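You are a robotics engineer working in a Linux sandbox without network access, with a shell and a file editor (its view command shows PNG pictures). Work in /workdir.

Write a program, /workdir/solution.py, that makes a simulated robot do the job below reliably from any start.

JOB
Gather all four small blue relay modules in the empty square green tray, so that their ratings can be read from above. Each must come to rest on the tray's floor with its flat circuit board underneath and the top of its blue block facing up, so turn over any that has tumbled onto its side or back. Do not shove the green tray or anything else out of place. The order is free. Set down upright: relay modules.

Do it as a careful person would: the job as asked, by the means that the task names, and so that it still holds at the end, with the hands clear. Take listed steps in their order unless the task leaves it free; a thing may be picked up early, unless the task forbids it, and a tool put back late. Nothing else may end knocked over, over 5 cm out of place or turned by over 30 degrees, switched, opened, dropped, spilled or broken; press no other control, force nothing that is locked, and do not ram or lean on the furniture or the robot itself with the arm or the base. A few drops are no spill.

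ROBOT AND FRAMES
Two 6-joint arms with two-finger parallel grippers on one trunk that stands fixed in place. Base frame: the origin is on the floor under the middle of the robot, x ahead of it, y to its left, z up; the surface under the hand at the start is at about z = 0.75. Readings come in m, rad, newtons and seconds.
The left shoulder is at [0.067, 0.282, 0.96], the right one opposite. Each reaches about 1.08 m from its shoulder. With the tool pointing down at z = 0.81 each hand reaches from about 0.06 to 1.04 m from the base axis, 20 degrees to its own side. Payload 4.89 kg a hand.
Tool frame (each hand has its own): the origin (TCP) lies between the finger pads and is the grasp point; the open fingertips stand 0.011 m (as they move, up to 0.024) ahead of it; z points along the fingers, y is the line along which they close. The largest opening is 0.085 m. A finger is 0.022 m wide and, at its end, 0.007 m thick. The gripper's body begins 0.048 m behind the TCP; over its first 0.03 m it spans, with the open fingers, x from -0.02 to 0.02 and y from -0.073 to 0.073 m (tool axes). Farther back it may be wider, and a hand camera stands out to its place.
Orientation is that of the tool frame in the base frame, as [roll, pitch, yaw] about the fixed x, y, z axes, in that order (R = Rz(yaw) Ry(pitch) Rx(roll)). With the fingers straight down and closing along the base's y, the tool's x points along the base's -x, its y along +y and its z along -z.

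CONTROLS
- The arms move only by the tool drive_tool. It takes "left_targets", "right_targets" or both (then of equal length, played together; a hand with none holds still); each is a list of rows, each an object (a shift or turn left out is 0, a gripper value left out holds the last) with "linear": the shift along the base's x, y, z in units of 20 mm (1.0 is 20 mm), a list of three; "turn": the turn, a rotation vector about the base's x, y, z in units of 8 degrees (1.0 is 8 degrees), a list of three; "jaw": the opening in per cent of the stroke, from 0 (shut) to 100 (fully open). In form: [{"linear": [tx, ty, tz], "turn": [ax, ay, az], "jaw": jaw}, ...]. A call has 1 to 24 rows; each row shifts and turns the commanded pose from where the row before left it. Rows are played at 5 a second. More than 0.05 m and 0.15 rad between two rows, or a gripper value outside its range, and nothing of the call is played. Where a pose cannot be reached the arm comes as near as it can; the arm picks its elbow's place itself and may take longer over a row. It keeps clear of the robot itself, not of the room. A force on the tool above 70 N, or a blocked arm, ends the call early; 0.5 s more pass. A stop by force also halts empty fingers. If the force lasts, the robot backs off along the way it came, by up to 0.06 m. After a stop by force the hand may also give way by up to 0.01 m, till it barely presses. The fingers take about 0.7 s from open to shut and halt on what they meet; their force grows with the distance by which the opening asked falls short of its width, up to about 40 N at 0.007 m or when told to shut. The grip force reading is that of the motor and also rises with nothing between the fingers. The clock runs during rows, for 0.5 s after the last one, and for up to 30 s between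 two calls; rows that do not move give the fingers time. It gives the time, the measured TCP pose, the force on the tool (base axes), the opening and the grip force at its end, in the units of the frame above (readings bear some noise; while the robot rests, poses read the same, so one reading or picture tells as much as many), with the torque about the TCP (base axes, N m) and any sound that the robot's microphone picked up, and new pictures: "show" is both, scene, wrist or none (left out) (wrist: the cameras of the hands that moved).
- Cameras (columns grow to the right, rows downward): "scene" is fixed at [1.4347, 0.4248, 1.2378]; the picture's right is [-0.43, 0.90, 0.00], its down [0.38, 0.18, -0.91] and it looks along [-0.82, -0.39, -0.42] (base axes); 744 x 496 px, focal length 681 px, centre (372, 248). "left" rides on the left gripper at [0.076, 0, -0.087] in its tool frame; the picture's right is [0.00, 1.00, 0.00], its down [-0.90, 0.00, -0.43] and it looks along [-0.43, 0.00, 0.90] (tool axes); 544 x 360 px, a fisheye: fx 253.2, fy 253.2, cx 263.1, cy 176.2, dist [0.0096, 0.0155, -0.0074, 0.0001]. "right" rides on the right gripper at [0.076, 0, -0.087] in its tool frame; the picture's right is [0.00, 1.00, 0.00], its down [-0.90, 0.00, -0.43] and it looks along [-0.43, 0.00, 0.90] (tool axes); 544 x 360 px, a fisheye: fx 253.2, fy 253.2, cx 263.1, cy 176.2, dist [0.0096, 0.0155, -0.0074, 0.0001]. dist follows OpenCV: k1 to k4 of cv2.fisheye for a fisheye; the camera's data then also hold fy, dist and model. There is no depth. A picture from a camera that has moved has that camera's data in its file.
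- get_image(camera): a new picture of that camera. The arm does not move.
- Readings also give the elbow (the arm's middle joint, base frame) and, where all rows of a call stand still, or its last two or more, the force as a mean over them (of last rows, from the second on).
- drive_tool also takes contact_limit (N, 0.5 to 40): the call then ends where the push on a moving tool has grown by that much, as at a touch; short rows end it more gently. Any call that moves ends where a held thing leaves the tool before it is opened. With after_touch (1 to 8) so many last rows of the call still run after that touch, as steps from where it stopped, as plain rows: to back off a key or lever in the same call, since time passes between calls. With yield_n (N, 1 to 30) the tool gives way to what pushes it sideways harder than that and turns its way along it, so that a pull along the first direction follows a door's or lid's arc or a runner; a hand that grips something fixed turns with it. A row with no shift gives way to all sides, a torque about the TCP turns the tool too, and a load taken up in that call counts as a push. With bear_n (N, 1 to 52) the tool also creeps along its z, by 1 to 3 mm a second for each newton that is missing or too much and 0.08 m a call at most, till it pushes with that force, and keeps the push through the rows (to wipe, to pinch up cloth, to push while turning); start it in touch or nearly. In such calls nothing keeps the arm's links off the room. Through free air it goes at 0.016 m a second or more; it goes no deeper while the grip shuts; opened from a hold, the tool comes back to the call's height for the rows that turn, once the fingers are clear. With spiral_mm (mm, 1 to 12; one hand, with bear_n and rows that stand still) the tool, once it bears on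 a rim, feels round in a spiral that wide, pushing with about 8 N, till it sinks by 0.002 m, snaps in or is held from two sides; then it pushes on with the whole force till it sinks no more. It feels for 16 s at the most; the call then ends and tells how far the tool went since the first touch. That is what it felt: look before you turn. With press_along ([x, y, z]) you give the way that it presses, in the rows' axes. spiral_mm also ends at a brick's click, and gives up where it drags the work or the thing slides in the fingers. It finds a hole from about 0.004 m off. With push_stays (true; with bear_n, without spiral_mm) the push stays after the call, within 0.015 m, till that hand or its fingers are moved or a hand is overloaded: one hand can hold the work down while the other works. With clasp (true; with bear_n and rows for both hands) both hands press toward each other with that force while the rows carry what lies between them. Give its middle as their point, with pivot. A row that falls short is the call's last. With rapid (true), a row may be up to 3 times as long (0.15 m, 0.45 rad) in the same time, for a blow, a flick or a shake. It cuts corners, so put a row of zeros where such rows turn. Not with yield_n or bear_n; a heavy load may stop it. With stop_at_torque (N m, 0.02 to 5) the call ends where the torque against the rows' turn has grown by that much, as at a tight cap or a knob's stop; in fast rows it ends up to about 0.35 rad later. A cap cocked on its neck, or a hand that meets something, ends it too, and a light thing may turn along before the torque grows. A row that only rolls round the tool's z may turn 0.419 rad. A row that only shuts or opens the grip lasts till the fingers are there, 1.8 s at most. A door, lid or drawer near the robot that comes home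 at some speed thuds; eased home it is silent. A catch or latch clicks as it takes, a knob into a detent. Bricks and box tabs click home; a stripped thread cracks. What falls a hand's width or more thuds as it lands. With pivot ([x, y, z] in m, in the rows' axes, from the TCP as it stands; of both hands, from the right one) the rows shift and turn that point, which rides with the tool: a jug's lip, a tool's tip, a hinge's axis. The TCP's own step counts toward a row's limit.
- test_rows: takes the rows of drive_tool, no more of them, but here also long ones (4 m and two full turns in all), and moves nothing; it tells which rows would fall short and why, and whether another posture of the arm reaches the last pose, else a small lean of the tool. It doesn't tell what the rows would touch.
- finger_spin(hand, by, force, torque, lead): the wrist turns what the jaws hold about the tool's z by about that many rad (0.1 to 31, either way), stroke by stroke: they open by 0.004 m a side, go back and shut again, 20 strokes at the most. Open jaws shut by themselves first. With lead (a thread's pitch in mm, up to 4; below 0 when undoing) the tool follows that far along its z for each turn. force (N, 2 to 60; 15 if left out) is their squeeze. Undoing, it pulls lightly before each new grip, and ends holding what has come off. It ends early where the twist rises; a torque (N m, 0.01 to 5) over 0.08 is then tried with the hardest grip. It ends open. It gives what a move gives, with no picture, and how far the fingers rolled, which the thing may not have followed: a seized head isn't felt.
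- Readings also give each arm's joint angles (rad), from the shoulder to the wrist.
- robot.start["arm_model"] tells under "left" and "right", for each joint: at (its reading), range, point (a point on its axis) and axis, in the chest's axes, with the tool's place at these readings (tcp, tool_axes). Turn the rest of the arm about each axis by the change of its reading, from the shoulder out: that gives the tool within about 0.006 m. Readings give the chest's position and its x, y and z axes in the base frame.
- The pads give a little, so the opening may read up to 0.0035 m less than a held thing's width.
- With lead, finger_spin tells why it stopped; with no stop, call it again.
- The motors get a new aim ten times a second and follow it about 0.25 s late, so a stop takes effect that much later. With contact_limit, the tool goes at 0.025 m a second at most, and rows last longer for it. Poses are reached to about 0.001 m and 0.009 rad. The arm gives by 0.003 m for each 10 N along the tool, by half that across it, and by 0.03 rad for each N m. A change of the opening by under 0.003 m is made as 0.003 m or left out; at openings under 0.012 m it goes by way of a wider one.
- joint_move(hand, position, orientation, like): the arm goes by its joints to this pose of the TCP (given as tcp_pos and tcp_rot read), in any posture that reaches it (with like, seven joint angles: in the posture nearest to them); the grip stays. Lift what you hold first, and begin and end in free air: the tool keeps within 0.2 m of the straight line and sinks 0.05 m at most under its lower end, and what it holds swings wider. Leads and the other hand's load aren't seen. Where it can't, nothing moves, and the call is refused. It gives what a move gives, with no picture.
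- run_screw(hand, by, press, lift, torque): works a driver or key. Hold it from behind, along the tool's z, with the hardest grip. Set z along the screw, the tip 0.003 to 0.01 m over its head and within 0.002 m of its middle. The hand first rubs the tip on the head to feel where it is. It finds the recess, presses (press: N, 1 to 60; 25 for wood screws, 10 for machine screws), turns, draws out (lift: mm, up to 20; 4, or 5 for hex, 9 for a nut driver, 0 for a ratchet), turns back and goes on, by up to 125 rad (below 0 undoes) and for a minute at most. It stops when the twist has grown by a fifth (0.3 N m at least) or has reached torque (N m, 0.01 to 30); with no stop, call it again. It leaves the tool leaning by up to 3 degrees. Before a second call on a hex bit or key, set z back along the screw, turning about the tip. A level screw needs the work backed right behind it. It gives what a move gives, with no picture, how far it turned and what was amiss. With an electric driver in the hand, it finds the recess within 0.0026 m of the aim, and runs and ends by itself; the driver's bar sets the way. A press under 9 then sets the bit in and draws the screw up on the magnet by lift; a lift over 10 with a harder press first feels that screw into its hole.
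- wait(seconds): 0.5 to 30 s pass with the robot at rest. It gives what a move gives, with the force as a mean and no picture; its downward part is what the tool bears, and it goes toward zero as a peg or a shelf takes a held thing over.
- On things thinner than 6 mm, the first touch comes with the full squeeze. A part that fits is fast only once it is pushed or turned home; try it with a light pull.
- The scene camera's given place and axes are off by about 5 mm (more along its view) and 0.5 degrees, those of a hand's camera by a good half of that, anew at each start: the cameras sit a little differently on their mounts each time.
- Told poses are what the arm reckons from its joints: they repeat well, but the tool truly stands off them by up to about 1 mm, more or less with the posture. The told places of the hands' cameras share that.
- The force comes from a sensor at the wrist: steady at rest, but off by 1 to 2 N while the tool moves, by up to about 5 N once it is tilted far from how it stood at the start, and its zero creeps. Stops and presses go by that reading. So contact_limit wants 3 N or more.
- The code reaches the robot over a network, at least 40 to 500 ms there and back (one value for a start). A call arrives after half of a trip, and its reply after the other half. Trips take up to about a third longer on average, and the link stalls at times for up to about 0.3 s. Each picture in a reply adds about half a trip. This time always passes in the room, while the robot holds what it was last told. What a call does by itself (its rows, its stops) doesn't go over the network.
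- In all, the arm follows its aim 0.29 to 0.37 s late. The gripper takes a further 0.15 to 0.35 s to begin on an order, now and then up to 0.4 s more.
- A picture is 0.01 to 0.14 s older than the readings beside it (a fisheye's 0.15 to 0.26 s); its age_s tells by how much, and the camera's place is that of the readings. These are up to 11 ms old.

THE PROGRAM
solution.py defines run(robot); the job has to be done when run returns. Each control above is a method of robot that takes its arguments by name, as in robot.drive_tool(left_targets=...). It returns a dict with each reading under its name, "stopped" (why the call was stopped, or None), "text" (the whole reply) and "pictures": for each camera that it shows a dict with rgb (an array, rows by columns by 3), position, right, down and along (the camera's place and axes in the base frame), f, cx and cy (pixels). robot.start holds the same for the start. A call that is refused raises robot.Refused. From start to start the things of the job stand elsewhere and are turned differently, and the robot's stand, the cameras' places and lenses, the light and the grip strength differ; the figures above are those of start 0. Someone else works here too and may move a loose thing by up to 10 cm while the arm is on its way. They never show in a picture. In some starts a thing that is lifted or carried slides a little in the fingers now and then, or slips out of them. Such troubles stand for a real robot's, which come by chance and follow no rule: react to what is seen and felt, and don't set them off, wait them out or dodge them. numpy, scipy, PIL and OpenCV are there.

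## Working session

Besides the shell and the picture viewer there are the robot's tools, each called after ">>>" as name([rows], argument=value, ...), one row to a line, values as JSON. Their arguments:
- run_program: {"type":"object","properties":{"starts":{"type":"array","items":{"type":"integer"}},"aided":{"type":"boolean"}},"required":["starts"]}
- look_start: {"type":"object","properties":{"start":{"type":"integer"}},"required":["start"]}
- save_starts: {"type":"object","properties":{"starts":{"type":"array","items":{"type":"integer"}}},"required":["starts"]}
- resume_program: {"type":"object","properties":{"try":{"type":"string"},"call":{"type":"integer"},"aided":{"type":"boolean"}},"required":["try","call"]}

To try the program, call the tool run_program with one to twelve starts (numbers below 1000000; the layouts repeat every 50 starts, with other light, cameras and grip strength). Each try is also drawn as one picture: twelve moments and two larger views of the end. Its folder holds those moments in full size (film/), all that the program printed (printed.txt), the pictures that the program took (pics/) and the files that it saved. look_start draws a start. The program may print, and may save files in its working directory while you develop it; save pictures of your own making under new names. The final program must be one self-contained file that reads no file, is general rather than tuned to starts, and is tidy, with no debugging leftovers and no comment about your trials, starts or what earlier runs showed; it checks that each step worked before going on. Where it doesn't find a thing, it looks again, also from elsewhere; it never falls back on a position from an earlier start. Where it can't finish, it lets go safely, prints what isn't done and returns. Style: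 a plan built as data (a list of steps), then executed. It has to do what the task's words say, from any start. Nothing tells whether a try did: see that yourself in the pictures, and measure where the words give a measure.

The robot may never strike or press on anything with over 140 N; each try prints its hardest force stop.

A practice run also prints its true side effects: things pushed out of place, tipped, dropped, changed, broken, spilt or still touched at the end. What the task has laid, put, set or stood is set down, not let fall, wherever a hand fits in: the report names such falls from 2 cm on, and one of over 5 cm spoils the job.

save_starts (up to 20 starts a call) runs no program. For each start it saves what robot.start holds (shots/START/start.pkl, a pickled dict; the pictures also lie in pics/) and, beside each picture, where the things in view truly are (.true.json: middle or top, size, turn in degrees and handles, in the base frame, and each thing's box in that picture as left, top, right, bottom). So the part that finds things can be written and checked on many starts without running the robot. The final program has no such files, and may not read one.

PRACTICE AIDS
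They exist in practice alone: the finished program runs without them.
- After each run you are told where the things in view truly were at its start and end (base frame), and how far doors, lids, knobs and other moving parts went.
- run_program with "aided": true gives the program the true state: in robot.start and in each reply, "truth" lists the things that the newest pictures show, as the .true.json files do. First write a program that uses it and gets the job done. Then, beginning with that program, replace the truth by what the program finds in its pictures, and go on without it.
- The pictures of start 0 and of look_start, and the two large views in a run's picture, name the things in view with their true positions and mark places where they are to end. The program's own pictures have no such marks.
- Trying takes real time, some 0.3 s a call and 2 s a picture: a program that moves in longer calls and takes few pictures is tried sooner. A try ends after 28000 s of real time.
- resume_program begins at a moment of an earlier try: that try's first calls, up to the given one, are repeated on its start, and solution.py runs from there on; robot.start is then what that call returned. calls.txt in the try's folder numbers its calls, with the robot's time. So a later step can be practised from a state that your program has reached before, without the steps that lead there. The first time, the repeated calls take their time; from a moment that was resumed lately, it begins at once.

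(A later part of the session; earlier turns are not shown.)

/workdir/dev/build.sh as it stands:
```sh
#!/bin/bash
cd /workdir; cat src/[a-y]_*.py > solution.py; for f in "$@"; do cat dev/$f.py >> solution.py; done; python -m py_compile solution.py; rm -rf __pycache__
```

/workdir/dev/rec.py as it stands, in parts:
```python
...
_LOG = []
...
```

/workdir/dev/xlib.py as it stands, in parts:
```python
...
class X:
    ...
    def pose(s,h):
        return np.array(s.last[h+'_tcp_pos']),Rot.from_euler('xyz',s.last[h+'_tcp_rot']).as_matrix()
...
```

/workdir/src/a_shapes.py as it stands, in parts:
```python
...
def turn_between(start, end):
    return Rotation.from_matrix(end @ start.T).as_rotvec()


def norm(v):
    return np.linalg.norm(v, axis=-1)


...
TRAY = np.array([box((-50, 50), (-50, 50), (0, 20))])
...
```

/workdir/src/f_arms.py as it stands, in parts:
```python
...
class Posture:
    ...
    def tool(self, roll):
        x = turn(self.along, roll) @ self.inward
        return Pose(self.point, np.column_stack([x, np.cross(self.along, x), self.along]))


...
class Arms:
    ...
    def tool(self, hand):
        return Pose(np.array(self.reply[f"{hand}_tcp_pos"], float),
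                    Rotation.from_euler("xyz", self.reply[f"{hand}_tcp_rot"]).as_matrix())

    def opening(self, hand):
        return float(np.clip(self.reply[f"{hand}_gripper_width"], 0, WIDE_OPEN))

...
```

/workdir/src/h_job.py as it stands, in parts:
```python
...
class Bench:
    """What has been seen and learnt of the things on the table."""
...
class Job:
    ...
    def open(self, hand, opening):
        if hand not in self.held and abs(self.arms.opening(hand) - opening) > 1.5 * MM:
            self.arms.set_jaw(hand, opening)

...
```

View /workdir/pics/a.png

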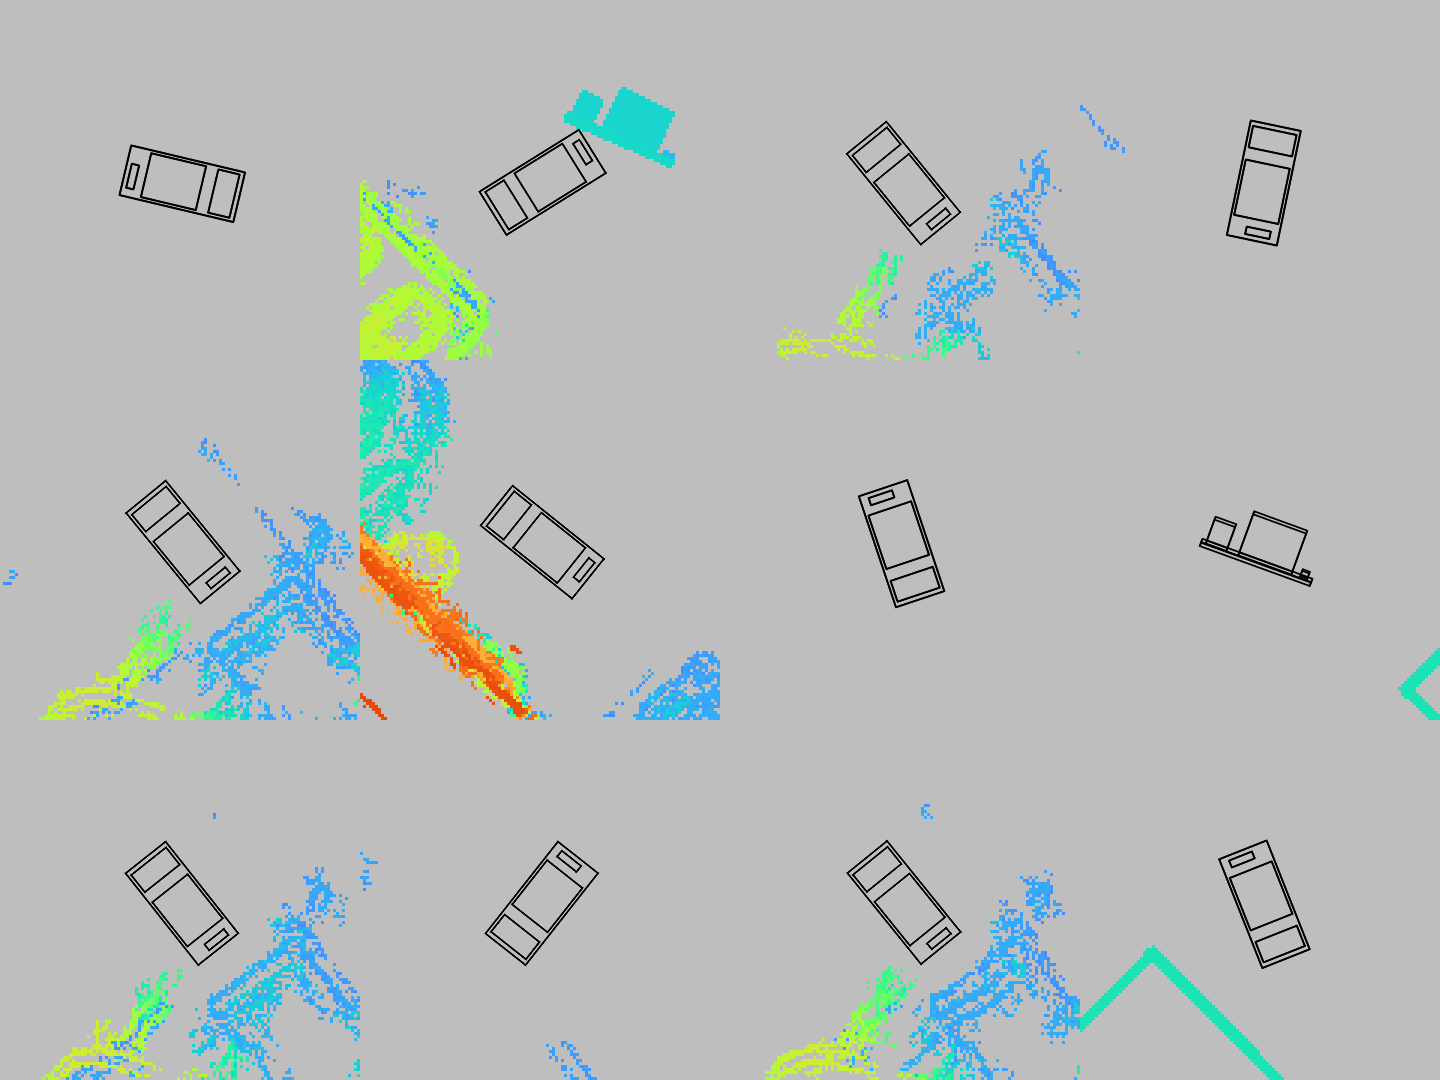

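```bash
cd /workdir/dev && cat > trace.py <<'E'

# ---- development trace
def _L(s): _LOG.append('%4d %5.0f %s'%(len(_R.log)-1,_R.t,s))
def _truth(pose):
    for n,k,r in _R.log[::-1]:
        if r.get('truth'):
            ts=[t for t in r['truth'] if t['name']=='relay module']
            if not ts: return ''
            t=min(ts,key=lambda t:norm(pose.p-t['centre']))
            return ' err %s yaw %.0f tilt %.0f'%(((pose.p-t['centre'])*1000).round(1),t['yaw'],t['tilt'])
    return ''
def _wrap(name,fmt):
    f=globals()[name]
    def g(*a,**k):
        r=f(*a,**k); _L('   '+name+' '+fmt(r,*a,**k)); return r
    globals()[name]=g
_wrap('module_at',lambda r,*a:'none' if r[0] is None else '%s m %.2f'%(_p(r[0]),r[1])+_truth(r[0]))
_wrap('track',lambda r,v,sh,p,*a:'%s d %s %.1fdeg m %.2f'%('tray' if sh is TRAY else 'mod',((r[0].p-p.p)*1000).round(1),np.degrees(norm(turn_between(p.R,r[0].R))),r[1])+(' '+_p(r[0]) if sh is TRAY else _truth(r[0])))
_wrap('mount_offset',lambda r,*a:str((r*1000).round(1)))
_nm=Bench.next_move
def _nm2(s):
    m=_nm(s); _L('MOVE '+_mv(m,s.tray)); return m
Bench.next_move=_nm2
def _step(name):
    f=getattr(Job,name)
    def g(s,*a):
        try: f(s,*a)
        except Setback as e: _L('!! %s: %s'%(name,e)); raise
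        if a: _L('%s %s tcp %s w %.1f F %s %s'%(name,a[0],s.arms.tool(a[0]).p.round(4),s.arms.opening(a[0])*1000,s.arms.reply[a[0]+'_contact_force'],'stop' if s.arms.reply['stopped'] else ''))
        if name in('survey','inspect'):
            b=s.bench
            if b.tray: _pickle.dump((b.obstacles.astype(np.float32),np.packbits(b.bare),[(m.p,m.R) for m in b.modules],(b.tray.p,b.tray.R)),open('world%d.pkl'%(len(_R.log)-1),'wb'))
    setattr(Job,name,g)
for _n in ('survey','inspect','centre_over_module','lower','close','check_hold','carry','centre_over_goal','set_down','release'): _step(_n)
_fd=Job.feel_down
def _fd2(s,h,g,step):
    d=s.arms.aims[h].p[2]-g.p[2]; r=_fd(s,h,g,step)
    if d>0.002: _L('   feel %.1f -> %.1f'%(d*1000,r*1000))
    return r
Job.feel_down=_fd2
E
./build.sh desc trace rec
```

```text
(no output)
```

>>> run_program(starts=[0,51,64,15], aided=true)

```text
start 0: the program ran to its end; ended at 807 s after 645 calls; force stops 0; side effects: none; picture: runs/007_start0/film.png
truly, at the start (base frame, m): relay module middle [0.841, -0.247, 0.762], turned -51.0 degrees; pin tray top [0.665, 0.142, 0.752], turned -135.0 degrees; relay module middle [0.606, 0.011, 0.758], turned -139.0 degrees; relay module middle [0.824, 0.411, 0.759], turned 163.0 degrees; relay module middle [0.545, -0.006, 0.759], turned 100.0 degrees; fuse carrier middle [0.637, -0.213, 0.813], turned -135.0 degrees; driver power plug middle [0.726, -0.126, 0.817], turned -135.0 degrees; pulse dial middle [0.604, -0.165, 0.805], turned to -60.0 degrees (shut -120.0, open 120.0); usb cable middle [0.661, -0.354, 0.782]; fire button middle [0.628, -0.129, 0.797], slid to -0.0 (shut 0.0, open 0.002); auto switch middle [0.652, -0.104, 0.8], turned to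 8.0 degrees (shut 8.0, open -8.0); coil driver middle [0.654, -0.145, 0.781], turned -135.0 degrees; sensor wire middle [0.732, -0.357, 0.773]; sensor wire middle [0.729, -0.359, 0.773]; arm switch middle [0.677, -0.08, 0.8], turned to 8.0 degrees (shut 8.0, open -8.0); pliers handle middle [0.607, -0.303, 0.755], turned to 0.0 degrees (shut 0.0, open 30.0)
truly, at the end (base frame, m): relay module middle [0.67, 0.169, 0.761], turned -45.0 degrees; pin tray top [0.665, 0.142, 0.752], turned -135.0 degrees; relay module middle [0.558, 0.093, 0.758], turned -139.0 degrees; relay module middle [0.641, 0.14, 0.761], turned 135.0 degrees; relay module middle [0.665, 0.115, 0.761], turned 135.0 degrees; coil lead middle [0.483, -0.566, 0.796]; steel ball middle [0.514, -0.614, 0.798], turned -135.0 degrees; taped coil middle [0.517, -0.59, 0.789], turned -98.0 degrees; sensor wire middle [0.581, -0.611, 0.792]; speckled track curve middle [0.554, -0.724, 0.787], turned -135.0 degrees; sensor wire middle [0.46, -0.393, 0.754]; sensor wire middle [0.468, -0.393, 0.755]; charcoal track curve middle [0.596, -0.471, 0.783], turned -135.0 degrees; coil lead middle [0.489, -0.38, 0.754]; jumper wire middle [0.657, -0.605, 0.796]; coil lead middle [0.478, -0.373, 0.752]
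truly, parts that move: pulse dial turns from -120 (shut) to 120 (open) degrees: -60 at the start, -60 to -60 on the way, -60 at the end; fire button slides from 0 (shut) to 2 (open) mm: -0 at the start, -0 to -0 on the way, -0 at the end; auto switch turns from 8 (shut) to -8 (open) degrees: 8 at the start, 8 to 8 on the way, 8 at the end; arm switch turns from 8 (shut) to -8 (open) degrees: 8 at the start, 8 to 8 on the way, 8 at the end; pliers handle turns from 0 (shut) to 30 (open) degrees: 0 at the start, 0 to 0 on the way, 0 at the end; volts dial turns from -120 (shut) to 120 (open) degrees: 0 at the start, 0 to 0 on the way, 0 at the end; supply power switch turns from 8 (shut) to -8 (open) degrees: 8 at the start, 8 to 8 on the way, 8 at the end; front long box flap turns from 0 (shut) to 190 (open) degrees: 229 at the start, 229 to 229 on the way, 229 at the end
centre_over_module: the module is no longer where it was
check_hold: the module has shifted in the fingers
centre_over_goal: the tray doesn't show as it should
inspect: the tray is no longer where it was
check_hold: the module has shifted in the fingers
check_hold: the module has shifted in the fingers
centre_over_goal: the tray doesn't show as it should
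inspect: the tray is no longer where it was
set_down: the module met something above its place
check_hold: the module has shifted in the fingers
centre_over_goal: the tray doesn't show as it should
inspect: the tray is no longer where it was
check_hold: the module has shifted in the fingers
centre_over_goal: the tray doesn't show as it should
centre_over_goal: the tray doesn't show as it should
centre_over_goal: the tray doesn't show as it should
centre_over_goal: the tray doesn't show as it should
centre_over_goal: the tray doesn't show as it should
centre_over_goal: the tray doesn't show as it should
centre_over_goal: the tray doesn't show as it should
centre_over_goal: the tray doesn't show as it should
centre_over_goal: the tray doesn't show as it should
centre_over_goal: the tray doesn't show as it should
centre_over_goal: the tray doesn't show as it should
centre_over_goal: the tray doesn't show as it should
centre_over_goal: the tray doesn't show as it should
centre_over_goal: the tray doesn't show as it should
centre_over_goal: the tray doesn't show as it should
Not done: 2 of the relay modules aren't upright in the tray; 0 weren't found.

start 51: the program ran to its end; ended at 1312 s after 813 calls; force stops 0; side effects: none; picture: runs/007_start51/film.png
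truly, at the start (base frame, m): relay module middle [0.877, -0.283, 0.762], turned -51.0 degrees; pin tray top [0.7, 0.106, 0.752], turned -135.0 degrees; relay module middle [0.64, -0.038, 0.758], turned 155.0 degrees; relay module middle [0.702, 0.264, 0.759], turned 167.0 degrees; relay module middle [0.661, -0.067, 0.759], turned 31.0 degrees; fuse carrier middle [0.673, -0.248, 0.813], turned -135.0 degrees; pulse dial middle [0.639, -0.201, 0.805], turned to -60.0 degrees (shut -120.0, open 120.0); fire button middle [0.663, -0.164, 0.797], slid to -0.0 (shut 0.0, open 0.002); pin tray middle [0.7, 0.106, 0.76], turned -135.0 degrees; driver power plug middle [0.762, -0.162, 0.817], turned -135.0 degrees; auto switch middle [0.688, -0.139, 0.8], turned to 8.0 degrees (shut 8.0, open -8.0); usb cable middle [0.696, -0.389, 0.782]; coil driver middle [0.689, -0.18, 0.781], turned -135.0 degrees; pliers handle middle [0.642, -0.339, 0.755], turned to 0.0 degrees (shut 0.0, open 30.0); arm switch middle [0.712, -0.115, 0.8], turned to 8.0 degrees (shut 8.0, open -8.0); long-nose pliers middle [0.61, -0.351, 0.755], turned 139.0 degrees
truly, at the end (base frame, m): relay module middle [0.877, -0.283, 0.762], turned -51.0 degrees; pin tray top [0.701, 0.107, 0.752], turned -135.0 degrees; relay module middle [0.74, 0.098, 0.761], turned 122.0 degrees; relay module middle [0.666, 0.117, 0.761], turned 110.0 degrees; relay module middle [0.703, 0.08, 0.761], turned -45.0 degrees; taped coil middle [0.553, -0.625, 0.789], turned -98.0 degrees; sensor wire middle [0.496, -0.428, 0.754]; sensor wire middle [0.504, -0.428, 0.755]; coil lead middle [0.525, -0.415, 0.754]; coil lead middle [0.513, -0.408, 0.752]; charcoal track curve middle [0.631, -0.507, 0.783], turned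 -135.0 degrees; speckled track curve middle [0.589, -0.759, 0.787], turned -135.0 degrees; usb plug middle [0.669, -0.565, 0.759], turned 5.0 degrees; controller board middle [0.674, -0.619, 0.757], turned 5.0 degrees; long-nose pliers middle [0.61, -0.351, 0.755], turned 139.0 degrees; screw terminal adapter middle [0.709, -0.612, 0.756], turned -135.0 degrees
truly, parts that move: pulse dial turns from -120 (shut) to 120 (open) degrees: -60 at the start, -60 to -60 on the way, -60 at the end; fire button slides from 0 (shut) to 2 (open) mm: -0 at the start, -0 to -0 on the way, -0 at the end; auto switch turns from 8 (shut) to -8 (open) degrees: 8 at the start, 8 to 8 on the way, 8 at the end; pliers handle turns from 0 (shut) to 30 (open) degrees: 0 at the start, 0 to 0 on the way, 0 at the end; arm switch turns from 8 (shut) to -8 (open) degrees: 8 at the start, 8 to 8 on the way, 8 at the end; volts dial turns from -120 (shut) to 120 (open) degrees: 0 at the start, 0 to 0 on the way, 0 at the end; supply power switch turns from 8 (shut) to -8 (open) degrees: 8 at the start, 8 to 8 on the way, 8 at the end; front long box flap turns from 0 (shut) to 190 (open) degrees: 229 at the start, 229 to 229 on the way, 229 at the end
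centre_over_goal: the tray doesn't show as it should
centre_over_goal: the tray doesn't show as it should
carry: the module slipped out of the fingers
check_hold: the module has shifted in the fingers
check_hold: the module has shifted in the fingers
centre_over_goal: the tray doesn't show as it should
check_hold: the module has shifted in the fingers
check_hold: the module has shifted in the fingers
check_hold: the module has shifted in the fingers
check_hold: the module has shifted in the fingers
check_hold: the module has shifted in the fingers
check_hold: the module has shifted in the fingers
set_down: the module met something above its place
check_hold: the module has shifted in the fingers
set_down: the module met something above its place
set_down: the module met something above its place
check_hold: the module has shifted in the fingers
check_hold: the module has shifted in the fingers
check_hold: the module has shifted in the fingers
check_hold: the module has shifted in the fingers
check_hold: the module has shifted in the fingers
check_hold: the module has shifted in the fingers
check_hold: the module has shifted in the fingers
check_hold: the module has shifted in the fingers
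check_hold: the module has shifted in the fingers
check_hold: the module has shifted in the fingers
check_hold: the module has shifted in the fingers
check_hold: the module has shifted in the fingers
carry: the module slipped out of the fingers
Not done: 2 of the relay modules aren't upright in the tray; 0 weren't found.

start 64: the program ran to its end; ended at 804 s after 586 calls; force stops 0; side effects: none; picture: runs/007_start64/film.png
truly, at the start (base frame, m): relay module middle [0.877, -0.283, 0.762], turned -51.0 degrees; pin tray top [0.7, 0.106, 0.752], turned -135.0 degrees; relay module middle [0.642, -0.025, 0.758], turned -139.0 degrees; relay module middle [1.045, 0.324, 0.759], turned -101.0 degrees; relay module middle [0.381, -0.097, 0.759], turned -63.0 degrees; fuse carrier middle [0.673, -0.248, 0.813], turned -135.0 degrees; usb cable middle [0.696, -0.389, 0.782]; pulse dial middle [0.639, -0.201, 0.805], turned to -60.0 degrees (shut -120.0, open 120.0); pliers handle middle [0.642, -0.339, 0.755], turned to 0.0 degrees (shut 0.0, open 30.0); sensor wire middle [0.764, -0.394, 0.773]; driver power plug middle [0.762, -0.162, 0.817], turned -135.0 degrees; sensor wire middle [0.768, -0.392, 0.773]; long-nose pliers middle [0.61, -0.351, 0.755], turned 139.0 degrees; two-pin connector middle [0.677, -0.381, 0.752], turned -136.0 degrees; fire button middle [0.663, -0.164, 0.797], slid to -0.0 (shut 0.0, open 0.002); coil lead middle [0.751, -0.509, 0.818]
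truly, at the end (base frame, m): relay module middle [0.708, 0.139, 0.761], turned -45.0 degrees; pin tray top [0.701, 0.107, 0.752], turned -135.0 degrees; relay module middle [0.642, -0.025, 0.758], turned -139.0 degrees; relay module middle [0.699, 0.08, 0.761], turned -45.0 degrees; relay module middle [0.672, 0.104, 0.761], turned -45.0 degrees; taped coil middle [0.553, -0.625, 0.789], turned -98.0 degrees; sensor wire middle [0.496, -0.428, 0.754]; sensor wire middle [0.504, -0.428, 0.755]; coil lead middle [0.525, -0.415, 0.754]; coil lead middle [0.513, -0.408, 0.752]; charcoal track curve middle [0.631, -0.507, 0.783], turned -135.0 degrees; speckled track curve middle [0.589, -0.759, 0.787], turned -135.0 degrees; usb plug middle [0.669, -0.565, 0.759], turned 5.0 degrees; long-nose pliers middle [0.61, -0.351, 0.755], turned 139.0 degrees; coil lead middle [0.751, -0.509, 0.818]; jumper wire middle [0.743, -0.584, 0.769]
truly, parts that move: pulse dial turns from -120 (shut) to 120 (open) degrees: -60 at the start, -60 to -60 on the way, -60 at the end; pliers handle turns from 0 (shut) to 30 (open) degrees: 0 at the start, 0 to 0 on the way, 0 at the end; fire button slides from 0 (shut) to 2 (open) mm: -0 at the start, -0 to -0 on the way, -0 at the end; auto switch turns from 8 (shut) to -8 (open) degrees: 8 at the start, 8 to 8 on the way, 8 at the end; arm switch turns from 8 (shut) to -8 (open) degrees: 8 at the start, 8 to 8 on the way, 8 at the end; volts dial turns from -120 (shut) to 120 (open) degrees: 0 at the start, 0 to 0 on the way, 0 at the end; supply power switch turns from 8 (shut) to -8 (open) degrees: 8 at the start, 8 to 8 on the way, 8 at the end; front long box flap turns from 0 (shut) to 190 (open) degrees: 229 at the start, 229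 to 229 on the way, 229 at the end
centre_over_goal: the tray doesn't show as it should
check_hold: the module has shifted in the fingers
set_down: the module met something above its place
check_hold: the module has shifted in the fingers
check_hold: the module has shifted in the fingers
centre_over_goal: the tray doesn't show as it should
check_hold: the module has shifted in the fingers
check_hold: the module has shifted in the fingers
set_down: the module met something above its place
set_down: the module met something above its place
centre_over_goal: the tray doesn't show as it should
set_down: the module met something above its place
set_down: the module met something above its place
check_hold: the module has shifted in the fingers
centre_over_goal: the tray doesn't show as it should
check_hold: the module has shifted in the fingers
check_hold: the module has shifted in the fingers
check_hold: the module has shifted in the fingers
check_hold: the module has shifted in the fingers
check_hold: the module has shifted in the fingers
check_hold: the module has shifted in the fingers
check_hold: the module has shifted in the fingers
check_hold: the module has shifted in the fingers
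check_hold: the module has shifted in the fingers
check_hold: the module has shifted in the fingers
check_hold: the module has shifted in the fingers
check_hold: the module has shifted in the fingers
check_hold: the module has shifted in the fingers
check_hold: the module has shifted in the fingers
check_hold: the module has shifted in the fingers
check_hold: the module has shifted in the fingers
check_hold: the module has shifted in the fingers
check_hold: the module has shifted in the fingers
check_hold: the module has shifted in the fingers
check_hold: the module has shifted in the fingers
Not done: 2 of the relay modules aren't upright in the tray; 0 weren't found.

start 15: the program ran to its end; ended at 1115 s after 661 calls; force stops 0; side effects: paper clip was pushed out of place; picture: runs/007_start15/film.png
truly, at the start (base frame, m): relay module middle [0.806, -0.212, 0.762], turned -51.0 degrees; pin tray top [0.629, 0.177, 0.752], turned -135.0 degrees; relay module middle [0.571, 0.046, 0.758], turned -139.0 degrees; relay module middle [0.779, 0.114, 0.759], turned -38.0 degrees; relay module middle [0.309, -0.025, 0.759], turned -19.0 degrees; steel ball middle [0.478, -0.579, 0.798], turned -135.0 degrees; taped coil middle [0.482, -0.555, 0.789], turned -98.0 degrees; sensor wire middle [0.545, -0.588, 0.791]; sensor wire middle [0.546, -0.576, 0.792]; speckled track curve middle [0.518, -0.689, 0.787], turned -135.0 degrees; jumper wire middle [0.621, -0.569, 0.796]; jumper wire middle [0.633, -0.587, 0.799]; jumper wire middle [0.636, -0.575, 0.791]; pin tray middle [0.629, 0.177, 0.76], turned -135.0 degrees; controller board middle [0.603, -0.548, 0.757], turned 5.0 degrees; charcoal track curve middle [0.56, -0.436, 0.783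], turned -135.0 degrees
truly, at the end (base frame, m): pin tray top [0.63, 0.177, 0.752], turned -135.0 degrees; relay module middle [0.659, 0.181, 0.761], turned -45.0 degrees; relay module middle [0.779, 0.114, 0.759], turned -38.0 degrees; relay module middle [0.606, 0.177, 0.761], turned 136.0 degrees; coil lead middle [0.448, -0.531, 0.796]; steel ball middle [0.478, -0.579, 0.798], turned -135.0 degrees; taped coil middle [0.482, -0.555, 0.789], turned -98.0 degrees; speckled track curve middle [0.518, -0.689, 0.787], turned -135.0 degrees; jumper wire middle [0.621, -0.569, 0.796]; jumper wire middle [0.633, -0.587, 0.799]; charcoal track curve middle [0.56, -0.436, 0.783], turned -135.0 degrees; jumper wire middle [0.636, -0.575, 0.791]; controller board middle [0.603, -0.548, 0.757], turned 5.0 degrees; usb plug middle [0.598, -0.494, 0.759], turned 5.0 degrees; sensor wire middle [0.425, -0.358, 0.754]; sensor wire middle [0.433, -0.358, 0.755]
truly, parts that move: pulse dial turns from -120 (shut) to 120 (open) degrees: -60 at the start, -60 to -60 on the way, -60 at the end; fire button slides from 0 (shut) to 2 (open) mm: -0 at the start, -0 to -0 on the way, -0 at the end; auto switch turns from 8 (shut) to -8 (open) degrees: 8 at the start, 8 to 8 on the way, 8 at the end; arm switch turns from 8 (shut) to -8 (open) degrees: 8 at the start, 8 to 8 on the way, 8 at the end; pliers handle turns from 0 (shut) to 30 (open) degrees: 0 at the start, 0 to 0 on the way, 0 at the end; volts dial turns from -120 (shut) to 120 (open) degrees: 0 at the start, 0 to 0 on the way, 0 at the end; supply power switch turns from 8 (shut) to -8 (open) degrees: 8 at the start, 8 to 8 on the way, 8 at the end; front long box flap turns from 0 (shut) to 190 (open) degrees: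 229 at the start, 229 to 229 on the way, 229 at the end
carry: the module slipped out of the fingers
lift: the module slipped out of the fingers
check_hold: the module has shifted in the fingers
check_hold: the module has shifted in the fingers
carry: the module slipped out of the fingers
check_hold: the module has shifted in the fingers
check_hold: the module has shifted in the fingers
check_hold: the module has shifted in the fingers
check_hold: the module has shifted in the fingers
check_hold: the module has shifted in the fingers
check_hold: the module has shifted in the fingers
carry: the module slipped out of the fingers
check_hold: the module has shifted in the fingers
carry: the module slipped out of the fingers
check_hold: the module has shifted in the fingers
set_down: the module met something above its place
set_down: the module met something above its place
check_hold: the module has shifted in the fingers
check_hold: the module has shifted in the fingers
check_hold: the module has shifted in the fingers
check_hold: the module has shifted in the fingers
check_hold: the module has shifted in the fingers
check_hold: the module has shifted in the fingers
check_hold: the module has shifted in the fingers
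check_hold: the module has shifted in the fingers
check_hold: the module has shifted in the fingers
check_hold: the module has shifted in the fingers
check_hold: the module has shifted in the fingers
check_hold: the module has shifted in the fingers
check_hold: the module has shifted in the fingers
Not done: 2 of the relay modules aren't upright in the tray; 0 weren't found.
```

```bash
cd /workdir/runs; head -75 007_start0/notes.txt | cut -c1-170; tail -1 007_start0/notes.txt
```

```text
  84    61    mount_offset [ 1.1  0.5 -0.8]
  84    61    mount_offset [-0.7  1.7  0.1]
  84    61    track tray d [-0.4  1.7  0. ] 0.3deg m 0.98 (0.6617 0.1441 0.7500 yawY 44.7 tilt 0)
  84    61    module_at (0.8397 -0.2493 0.7611 yawY -50.4 tilt 0) m 0.80 err [-1.3 -2.3 -0.9] yaw -51 tilt 0
  84    61    module_at (0.8208 0.4141 0.7609 yawY 163.2 tilt 0) m 0.95 err [-3.2  3.1  1.9] yaw 163 tilt 0
  84    61    module_at (0.5438 -0.0075 0.7587 yawY 99.9 tilt 0) m 0.87 err [-1.2 -1.5 -0.3] yaw 100 tilt 0
  84    61    module_at (0.6049 0.0094 0.7581 yawY 40.5 tilt 94) m 0.88 err [-1.1 -1.6  0.1] yaw -139 tilt 94
  84    61 MOVE (0.5438 -0.0075 0.7587 yawY 99.9 tilt 0) cost 0.66 left grip 0.02 ax 0 w 15.0 op 30.0 tip [ 0.   3.  -2.5] lean 0/0 camz 0.00 gaps 6.2/6.2 str 0.533/0.526
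 100   111    module_at (0.5446 -0.0019 0.7609 yawY 99.5 tilt 0) m 0.96 err [-0.4  4.1  1.9] yaw 100 tilt 0
 100   111 inspect left tcp [ 0.5621 -0.0867  0.8902] w 85.0 F [-0.2, 0.8, -0.2] 
 100   111 MOVE (0.5446 -0.0019 0.7609 yawY 99.5 tilt 0) cost 0.66 left grip 0.02 ax 0 w 15.0 op 30.0 tip [ 0.   3.  -2.5] lean 0/0 camz 0.00 gaps 6.2/6.2 str 0.530/0.526
 104   128    feel 2.2 -> 0.3
 106   129    track mod d [-0.2 -7.5  0. ] 0.0deg m 0.95 err [-0.6 -3.4  1.9] yaw 100 tilt 0
 106   129 !! centre_over_module: the module is no longer where it was
 120   143    module_at (0.5480 -0.0100 0.7613 yawY 99.5 tilt 0) m 0.92 err [ 3.  -4.   2.3] yaw 100 tilt 0
 120   143 inspect left tcp [0.5252 0.076  0.8902] w 85.0 F [0.7, 0.3, 0.2] 
 120   143 MOVE (0.5480 -0.0100 0.7613 yawY 99.5 tilt 0) cost 0.66 left grip 0.02 ax 0 w 15.0 op 30.0 tip [ 0.   3.  -2.5] lean 0/0 camz 0.00 gaps 6.2/6.2 str 0.538/0.526
 124   159    feel 2.6 -> -0.0
 126   160    track mod d [-3.8  0.6  0. ] 0.2deg m 0.95 err [-0.8 -3.4  2.3] yaw 100 tilt 0
 127   161 centre_over_module left tcp [ 0.5413 -0.0104  0.8109] w 29.6 F [0.3, 0.8, -0.2] 
 128   164    feel 28.0 -> 0.2
 128   164 lower left tcp [ 0.5409 -0.01    0.7834] w 29.6 F [0.0, 0.4, 0.5] 
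 129   165 close left tcp [ 0.5409 -0.01    0.7834] w 15.6 F [-0.2, 0.3, 0.7] 
 132   168    track mod d [ 2.5 -2.7 -2.6] 1.5deg m 0.86 err [ 0.6 -2.3 -0.2] yaw 99 tilt 0
 132   168 !! check_hold: the module has shifted in the fingers
 136   173    feel 10.1 -> -0.0
 136   173 carry left tcp [0.6533 0.1144 0.8132] w 15.6 F [-0.3, 0.8, 0.7] 
 138   174    track mod d [ 0.1 -1.1 -0.1] 7.1deg m 0.57 err [ 2.9 -2.7 -0.2] yaw 135 tilt 1
 138   174 check_hold left tcp [0.6534 0.1145 0.8134] w 15.6 F [-0.1, 1.1, 0.4] 
 140   175    track tray d [ 8.  -2.8  0. ] 0.1deg m 0.86 (0.6697 0.1413 0.7500 yawY -45.2 tilt 0)
 140   175 !! centre_over_goal: the tray doesn't show as it should
 153   187    track tray d [-0.2 -2.4  0. ] 0.1deg m 0.97 (0.6686 0.1387 0.7500 yawY 44.9 tilt 0)
 153   187 !! inspect: the tray is no longer where it was
 156   192    feel 9.7 -> 0.1
 156   192 carry left tcp [0.6601 0.1098 0.8134] w 15.2 F [0.0, 1.0, 1.0] 
 158   193    track mod d [ 0.1 -1.3  0.3] 5.1deg m 0.56 err [ 2.6 -2.7  0.2] yaw 135 tilt 1
 158   193 check_hold left tcp [0.6601 0.1098 0.8134] w 15.2 F [0.3, 1.2, 0.6] 
 160   194    track tray d [1.3 2.6 0. ] 0.0deg m 0.87 (0.6699 0.1413 0.7500 yawY -45.2 tilt 0)
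 161   195 centre_over_goal left tcp [0.6612 0.1125 0.8133] w 15.2 F [0.5, 0.5, 0.3] 
 163   201    feel 35.0 -> 7.5
 163   201 set_down left tcp [0.6617 0.1122 0.7857] w 15.2 F [0.3, 0.9, 0.5] 
 164   203 release left tcp [0.6617 0.1122 0.7857] w 21.2 F [0.4, 0.9, 0.6] 
 180   218    track tray d [ 0.2 -2.3  0. ] 0.1deg m 0.97 (0.6686 0.1385 0.7500 yawY 44.9 tilt 0)
 180   218    module_at (0.6681 0.1122 0.7630 yawY 134.9 tilt 0) m 0.91 err [ 3.1 -2.8  2. ] yaw 135 tilt 0
 180   218 inspect left tcp [0.629  0.2099 0.8903] w 85.0 F [0.3, -0.3, 0.3] 
 180   218 MOVE (0.8208 0.4141 0.7609 yawY 163.2 tilt 0) cost 0.74 left grip 0.02 ax 0 w 15.0 op 30.0 tip [ 0.   3.  -2.5] lean 0/0 camz 0.00 gaps 6.2/6.2 str 0.651/0.535
 193   237    module_at (0.8285 0.4093 0.7608 yawY 163.2 tilt 0) m 0.96 err [ 4.5 -1.7  1.8] yaw 163 tilt 0
 193   237 inspect left tcp [0.756  0.464  0.8897] w 85.0 F [0.1, 1.1, 0.3] 
 193   237 MOVE (0.8285 0.4093 0.7608 yawY 163.2 tilt 0) cost 0.75 left grip 0.02 ax 0 w 15.0 op 30.0 tip [ 0.   3.  -2.5] lean 0/0 camz 0.00 gaps 6.2/6.2 str 0.659/0.535
 199   251    track mod d [-1.4 -1.1  0. ] 0.4deg m 0.95 err [ 3.1 -2.8  1.8] yaw 163 tilt 0
 200   252 centre_over_module left tcp [0.8272 0.4053 0.81  ] w 29.6 F [0.2, 1.0, 0.1] 
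 201   255    feel 28.0 -> 0.3
 201   255 lower left tcp [0.8265 0.4061 0.783 ] w 29.6 F [0.0, -0.5, 0.7] 
 202   257 close left tcp [0.8266 0.4061 0.783 ] w 15.2 F [0.0, 0.0, 0.3] 
 205   259    track mod d [ 3.6 -1.2 -1.9] 0.2deg m 0.88 err [ 3.2 -2.4  1. ] yaw 163 tilt 0
 205   259 !! check_hold: the module has shifted in the fingers
 210   269    feel 9.8 -> -0.2
 210   269 carry left tcp [0.6758 0.1663 0.8119] w 15.2 F [-0.2, 0.5, 0.6] 
 212   270    track mod d [3.1 2.  4.3] 0.1deg m 0.74 err [1.2 5.9 4.8] yaw -45 tilt 0
 212   270 !! check_hold: the module has shifted in the fingers
 216   275    feel 10.1 -> 0.2
 216   275 carry left tcp [0.6729 0.1635 0.8085] w 15.2 F [0.4, 0.7, -0.1] 
 218   276    track mod d [0.3 0.2 0.1] 0.1deg m 0.79 err [1.4 6.3 5.3] yaw -45 tilt 1
 218   276 check_hold left tcp [0.6729 0.1636 0.8086] w 15.2 F [0.1, 0.8, 0.3] 
 220   277    track tray d [-4.3  7.   0. ] 0.0deg m 0.94 (0.6642 0.1454 0.7500 yawY -45.1 tilt 0)
 220   277 !! centre_over_goal: the tray doesn't show as it should
 233   288    track tray d [1.1 1.1 0. ] 0.2deg m 0.95 (0.6627 0.1448 0.7500 yawY 44.8 tilt 0)
 233   288 !! inspect: the tray is no longer where it was
 236   292    feel 9.9 -> 0.1
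 236   292 carry left tcp [0.6676 0.1708 0.8084] w 15.2 F [0.0, 0.5, 0.1] 
 238   293    track mod d [0.  0.3 0.2] 0.1deg m 0.74 err [1.8 5.7 5.2] yaw -45 tilt 0
 238   293 check_hold left tcp [0.6675 0.1708 0.8084] w 15.2 F [0.2, 0.3, 0.2] 
 240   294    track tray d [1.4 0.4 0. ] 0.3deg m 0.94 (0.6642 0.1451 0.7500 yawY -44.9 tilt 0)
 241   296 centre_over_goal left tcp [0.6683 0.1711 0.8073] w 15.2 F [0.3, 0.8, 0.2] 
 243   300    feel 35.0 -> 12.2
cpu 196
```

```bash
cd /workdir && wc -l src/* dev/*.py && cat src/a_* src/b_*
```

```text
  134 src/a_shapes.py
   85 src/b_camera.py
  130 src/c_fit.py
   83 src/d_stereo.py
  176 src/e_find.py
  110 src/f_arms.py
  221 src/g_plan.py
  408 src/h_job.py
   22 dev/data.py
    6 dev/desc.py
   28 dev/e1.py
   68 dev/e2.py
   25 dev/e3.py
   25 dev/e4.py
   16 dev/e5.py
   64 dev/env.py
   22 dev/rec.py
    5 dev/sub.py
   20 dev/t1.py
    5 dev/t10.py
   12 dev/t11.py
   12 dev/t12.py
   20 dev/t2.py
   26 dev/t3.py
   23 dev/t4.py
   11 dev/t5.py
    9 dev/t5b.py
   21 dev/t6.py
   14 dev/t7.py
   17 dev/t8.py
   23 dev/t9.py
   40 dev/trace.py
   41 dev/xlib.py
 1922 total
"""Gather the four relay modules upright in the green tray.

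The hand cameras survey the bench: box models fitted to the pictures give the poses of the tray
and the modules, and stereo matching gives a height map of everything else. Each move of a module
is planned as a list of steps against that map and the arms' reach, executed, and checked by
looking again. A tumbled module is turned on a free patch of the table, a quarter turn at a time.
"""
import copy
import itertools
from collections import namedtuple
from dataclasses import dataclass, field
from functools import lru_cache

import cv2
import numpy as np
from scipy.spatial import cKDTree
from scipy.spatial.transform import Rotation

# ---------------------------------------------------------------------------- poses and shapes

MM = 0.001
TABLE = 0.75
HANDS = ("left", "right")
X, Y, Z = np.eye(3)
POINTING_DOWN = np.diag([-1.0, 1.0, -1.0])


def turn(axis, angle=1.0):
    return cv2.Rodrigues(np.asarray(axis, float) * angle)[0]


def turn_between(start, end):
    return Rotation.from_matrix(end @ start.T).as_rotvec()


def norm(v):
    return np.linalg.norm(v, axis=-1)


def unit(v):
    return v / (norm(v)[..., None] + 1e-12)


@dataclass(eq=False)
class Pose:
    """A frame: its origin p and its axes, the columns of R."""
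    p: np.ndarray
    R: np.ndarray

    def __matmul__(self, other):
        return Pose(self.p + self.R @ other.p, self.R @ other.R)

    def __call__(self, points):
        return points @ self.R.T + self.p

    def inverse(self):
        return Pose(-self.R.T @ self.p, self.R.T)

    def shifted(self, shift):
        return Pose(self.p + shift, self.R)

    def nudged(self, twist):
        return Pose(self.p + twist[:3], turn(twist[3:]) @ self.R)

    def near(self, other, metres, degrees):
        return (norm(self.p - other.p) < metres
                and norm(turn_between(self.R, other.R)) < np.radians(degrees))


def box(x, y, z):
    """The eight corners of a box whose spans are given in millimetres."""
    return np.array(list(itertools.product(sorted(x), sorted(y), sorted(z)))) * MM


def surface_points(boxes, spacing):
    points = []
    for corners in boxes:
        edges = corners[[4, 2, 1]] - corners[0]
        shares = np.array(list(itertools.product(*[np.linspace(0, 1, int(n) + 2) for n in norm(edges) / spacing])))
        points.append(corners[0] + shares[(shares % 1 == 0).any(axis=1)] @ edges)
    return np.vstack(points)


FACES = np.array([[0, 1, 3, 2], [4, 6, 7, 5], [0, 4, 5, 1], [2, 3, 7, 6], [0, 2, 6, 4], [1, 5, 7, 3]])

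# A module's frame: x across, y from the terminal to the pin header, z from the board to the label.
BOARD = box((-8.5, 8.5), (-19.5, 19.5), (-7.7, -6.3))
TERMINAL = box((-7.4, 7.4), (-17.9, -10.6), (-6.3, 2.2))
BLOCK = box((-7.5, 7.5), (-6.4, 12.4), (-6.3, 8.3))
HEADER = box((-5.6, 2.6), (15.4, 17.9), (-6.3, -4.0))
SOLDER_PINS = box((-8.5, 8.5), (-19.5, 19.5), (-8.7, -7.7))
MODULE = np.array([BOARD, TERMINAL, BLOCK, HEADER])
MODULE_CORNERS = np.vstack([*MODULE, SOLDER_PINS])

# The tray's frame lies in the middle of its underside.
TRAY = np.array([box((-50, 50), (-50, 50), (0, 20))])
TRAY_WALLS = np.array([box((47, 50), (-50, 50), (0, 20)) @ turn(Z, k * np.pi / 2) for k in range(4)])
TRAY_FLOOR, TRAY_INSIDE = 2 * MM, 47 * MM


def fingertip(opening):
    """How far the fingertips stand ahead of the TCP; they swing forward as they close."""
    return np.sqrt(0.0571 ** 2 - (opening / 2 - 0.0049) ** 2) - 0.0328


def link(half_width, start, end, radius):
    """A flat link of the gripper between two joints (y, z), in millimetres."""
    dy, dz = np.subtract(end, start)
    shape = box((-half_width, half_width), (-radius, np.hypot(dy, dz) + radius), (-radius, radius))
    return Pose(np.r_[0, start] * MM, turn(X, np.arctan2(dz, dy)))(shape)


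def pad_boxes(opening):
    """The outermost part of both fingers, in the tool frame."""
    w, t = opening / 2 / MM, fingertip(opening) / MM
    return np.array([shape for s in (-1, 1) for shape in (
        box((-11, 11), (s * w, s * (w + 7)), (t - 38, t)),
        box((-8, 8), (s * (w + 7), s * (w + 13)), (t - 45, t - 5)))])


def finger_boxes(opening):
    """Both fingers with their links, and the palm, in the tool frame."""
    w, t = opening / 2 / MM, fingertip(opening) / MM
    knuckle_y, knuckle_z = np.interp(w, (0, 25, 43), (55, 62, 65)), np.interp(w, (0, 43), (-63, -87))
    boxes = [*pad_boxes(opening), box((-20, 20), (-40, 40), (-100, -64))]
    for s in (-1, 1):
        boxes += [link(19.5, (s * (w + 8), t - 45), (s * 13, -77), 5.5),
                  link(13.5, (s * (w + 8), t - 45), (s * (w + 25), t - 53), 5.5),
                  link(13.5, (s * (w + 25), t - 53), (s * knuckle_y, knuckle_z), 5.5)]
    return boxes


HAND_FITTINGS = [box((62, 94), (-13, 13), (-114, -80)), box((36, 70), (-6, 6), (-118, -98)),
                 box((-58, -30), (-18, 18), (-118, -75))]


# ---------------------------------------------------------------------------- pictures

@lru_cache(maxsize=None)
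def pixel_rays(shape, lens):
    """The unit ray of every pixel of a fisheye picture, in the camera's axes."""
    fx, fy, cx, cy, *k = lens
    rows, columns = np.indices(shape)
    flat = np.dstack([(columns - cx) / fx, (rows - cy) / fy])
    angles = np.linspace(0, 1.5, 600)
    angle = np.interp(norm(flat), angles * np.polyval([*k[::-1], 1], angles ** 2), angles)
    return np.dstack([unit(flat) * np.sin(angle)[..., None], np.cos(angle)]).astype(np.float32)


def grown(mask, pixels):
    return cv2.dilate(mask.astype(np.uint8), disc(pixels)) > 0


def disc(radius):
    offsets = np.arange(-int(radius), int(radius) + 1)
    return (np.hypot(offsets[:, None], offsets) <= radius + 0.3).astype(np.uint8)


def blurred(image, sigma):
    return cv2.GaussianBlur(image, (0, 0), sigma)


def ramp(value, low, high):
    return np.clip((value - low) / (high - low), 0, 1)


def blueness(rgb):
    """Like the other tints: 0 for grey, 1 or more for the colour, and below 0 for its opposites."""
    r, g, b = np.moveaxis(rgb, -1, 0)
    return np.minimum(b - r, 3 * (b - g) + 15) / 40


def greenness(rgb):
    r, g, b = np.moveaxis(rgb, -1, 0)
    return np.minimum(g - r, 2 * (g - b)) / 40


class View:
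    """A picture from a hand camera, with the state of that hand."""

    def __init__(self, picture, hand, tool, opening):
        self.hand, self.tool, self.opening = hand, tool, opening
        self.rgb = np.asarray(picture["rgb"], np.float32)
        self.lens = (picture["f"], picture["fy"], picture["cx"], picture["cy"], *picture["dist"])
        self.rays = pixel_rays(self.rgb.shape[:2], self.lens)
        axes = np.column_stack([picture[name] for name in ("right", "down", "along")])
        self.told = Pose(np.array(picture["position"], float), axes)
        self.mount(np.zeros(3))

    def mount(self, offset, load=()):
        """Correct the camera's place by an offset in tool axes, and mask out the hand and its load."""
        self.camera = self.told.shifted(self.tool.R @ offset)
        hand = self.silhouette([self.tool(corners) for corners in [*finger_boxes(self.opening), *load]])
        self.visible = ~grown(hand | (self.rays[..., 2] < np.cos(1.02)), 2)

    def silhouette(self, boxes):
        mask = np.zeros(self.rays.shape[:2], np.uint8)
        for corners in boxes:
            outline = cv2.convexHull((self.project(corners) * 16).round().astype(np.int32))
            cv2.fillConvexPoly(mask, outline, 1, shift=4)
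        return mask > 0

    def project(self, points):
        fx, fy, cx, cy, *k = self.lens
        local = (points - self.camera.p) @ self.camera.R
        angle = np.minimum(np.arctan2(norm(local[..., :2]), local[..., 2]), 1.5)
        radius = angle * np.polyval([*k[::-1], 1], angle ** 2)
        return unit(local[..., :2]) * radius[..., None] * (fx, fy) + (cx, cy)

    def sample(self, image, grid):
        """The image's values where a two-dimensional grid of points shows in this view."""
        return cv2.remap(image.astype(np.float32), self.project(grid).astype(np.float32), None, cv2.INTER_LINEAR)

    def share_seen(self, points):
        return float(self.sample(self.visible, points.reshape(1, -1, 3)).mean())

    def on_plane(self, column, row, height):
        ray = self.camera.R @ self.rays[int(round(row)), int(round(column))]
        return self.camera.p + ray * (height - self.camera.p[2]) / min(ray[2], -1e-3)
```

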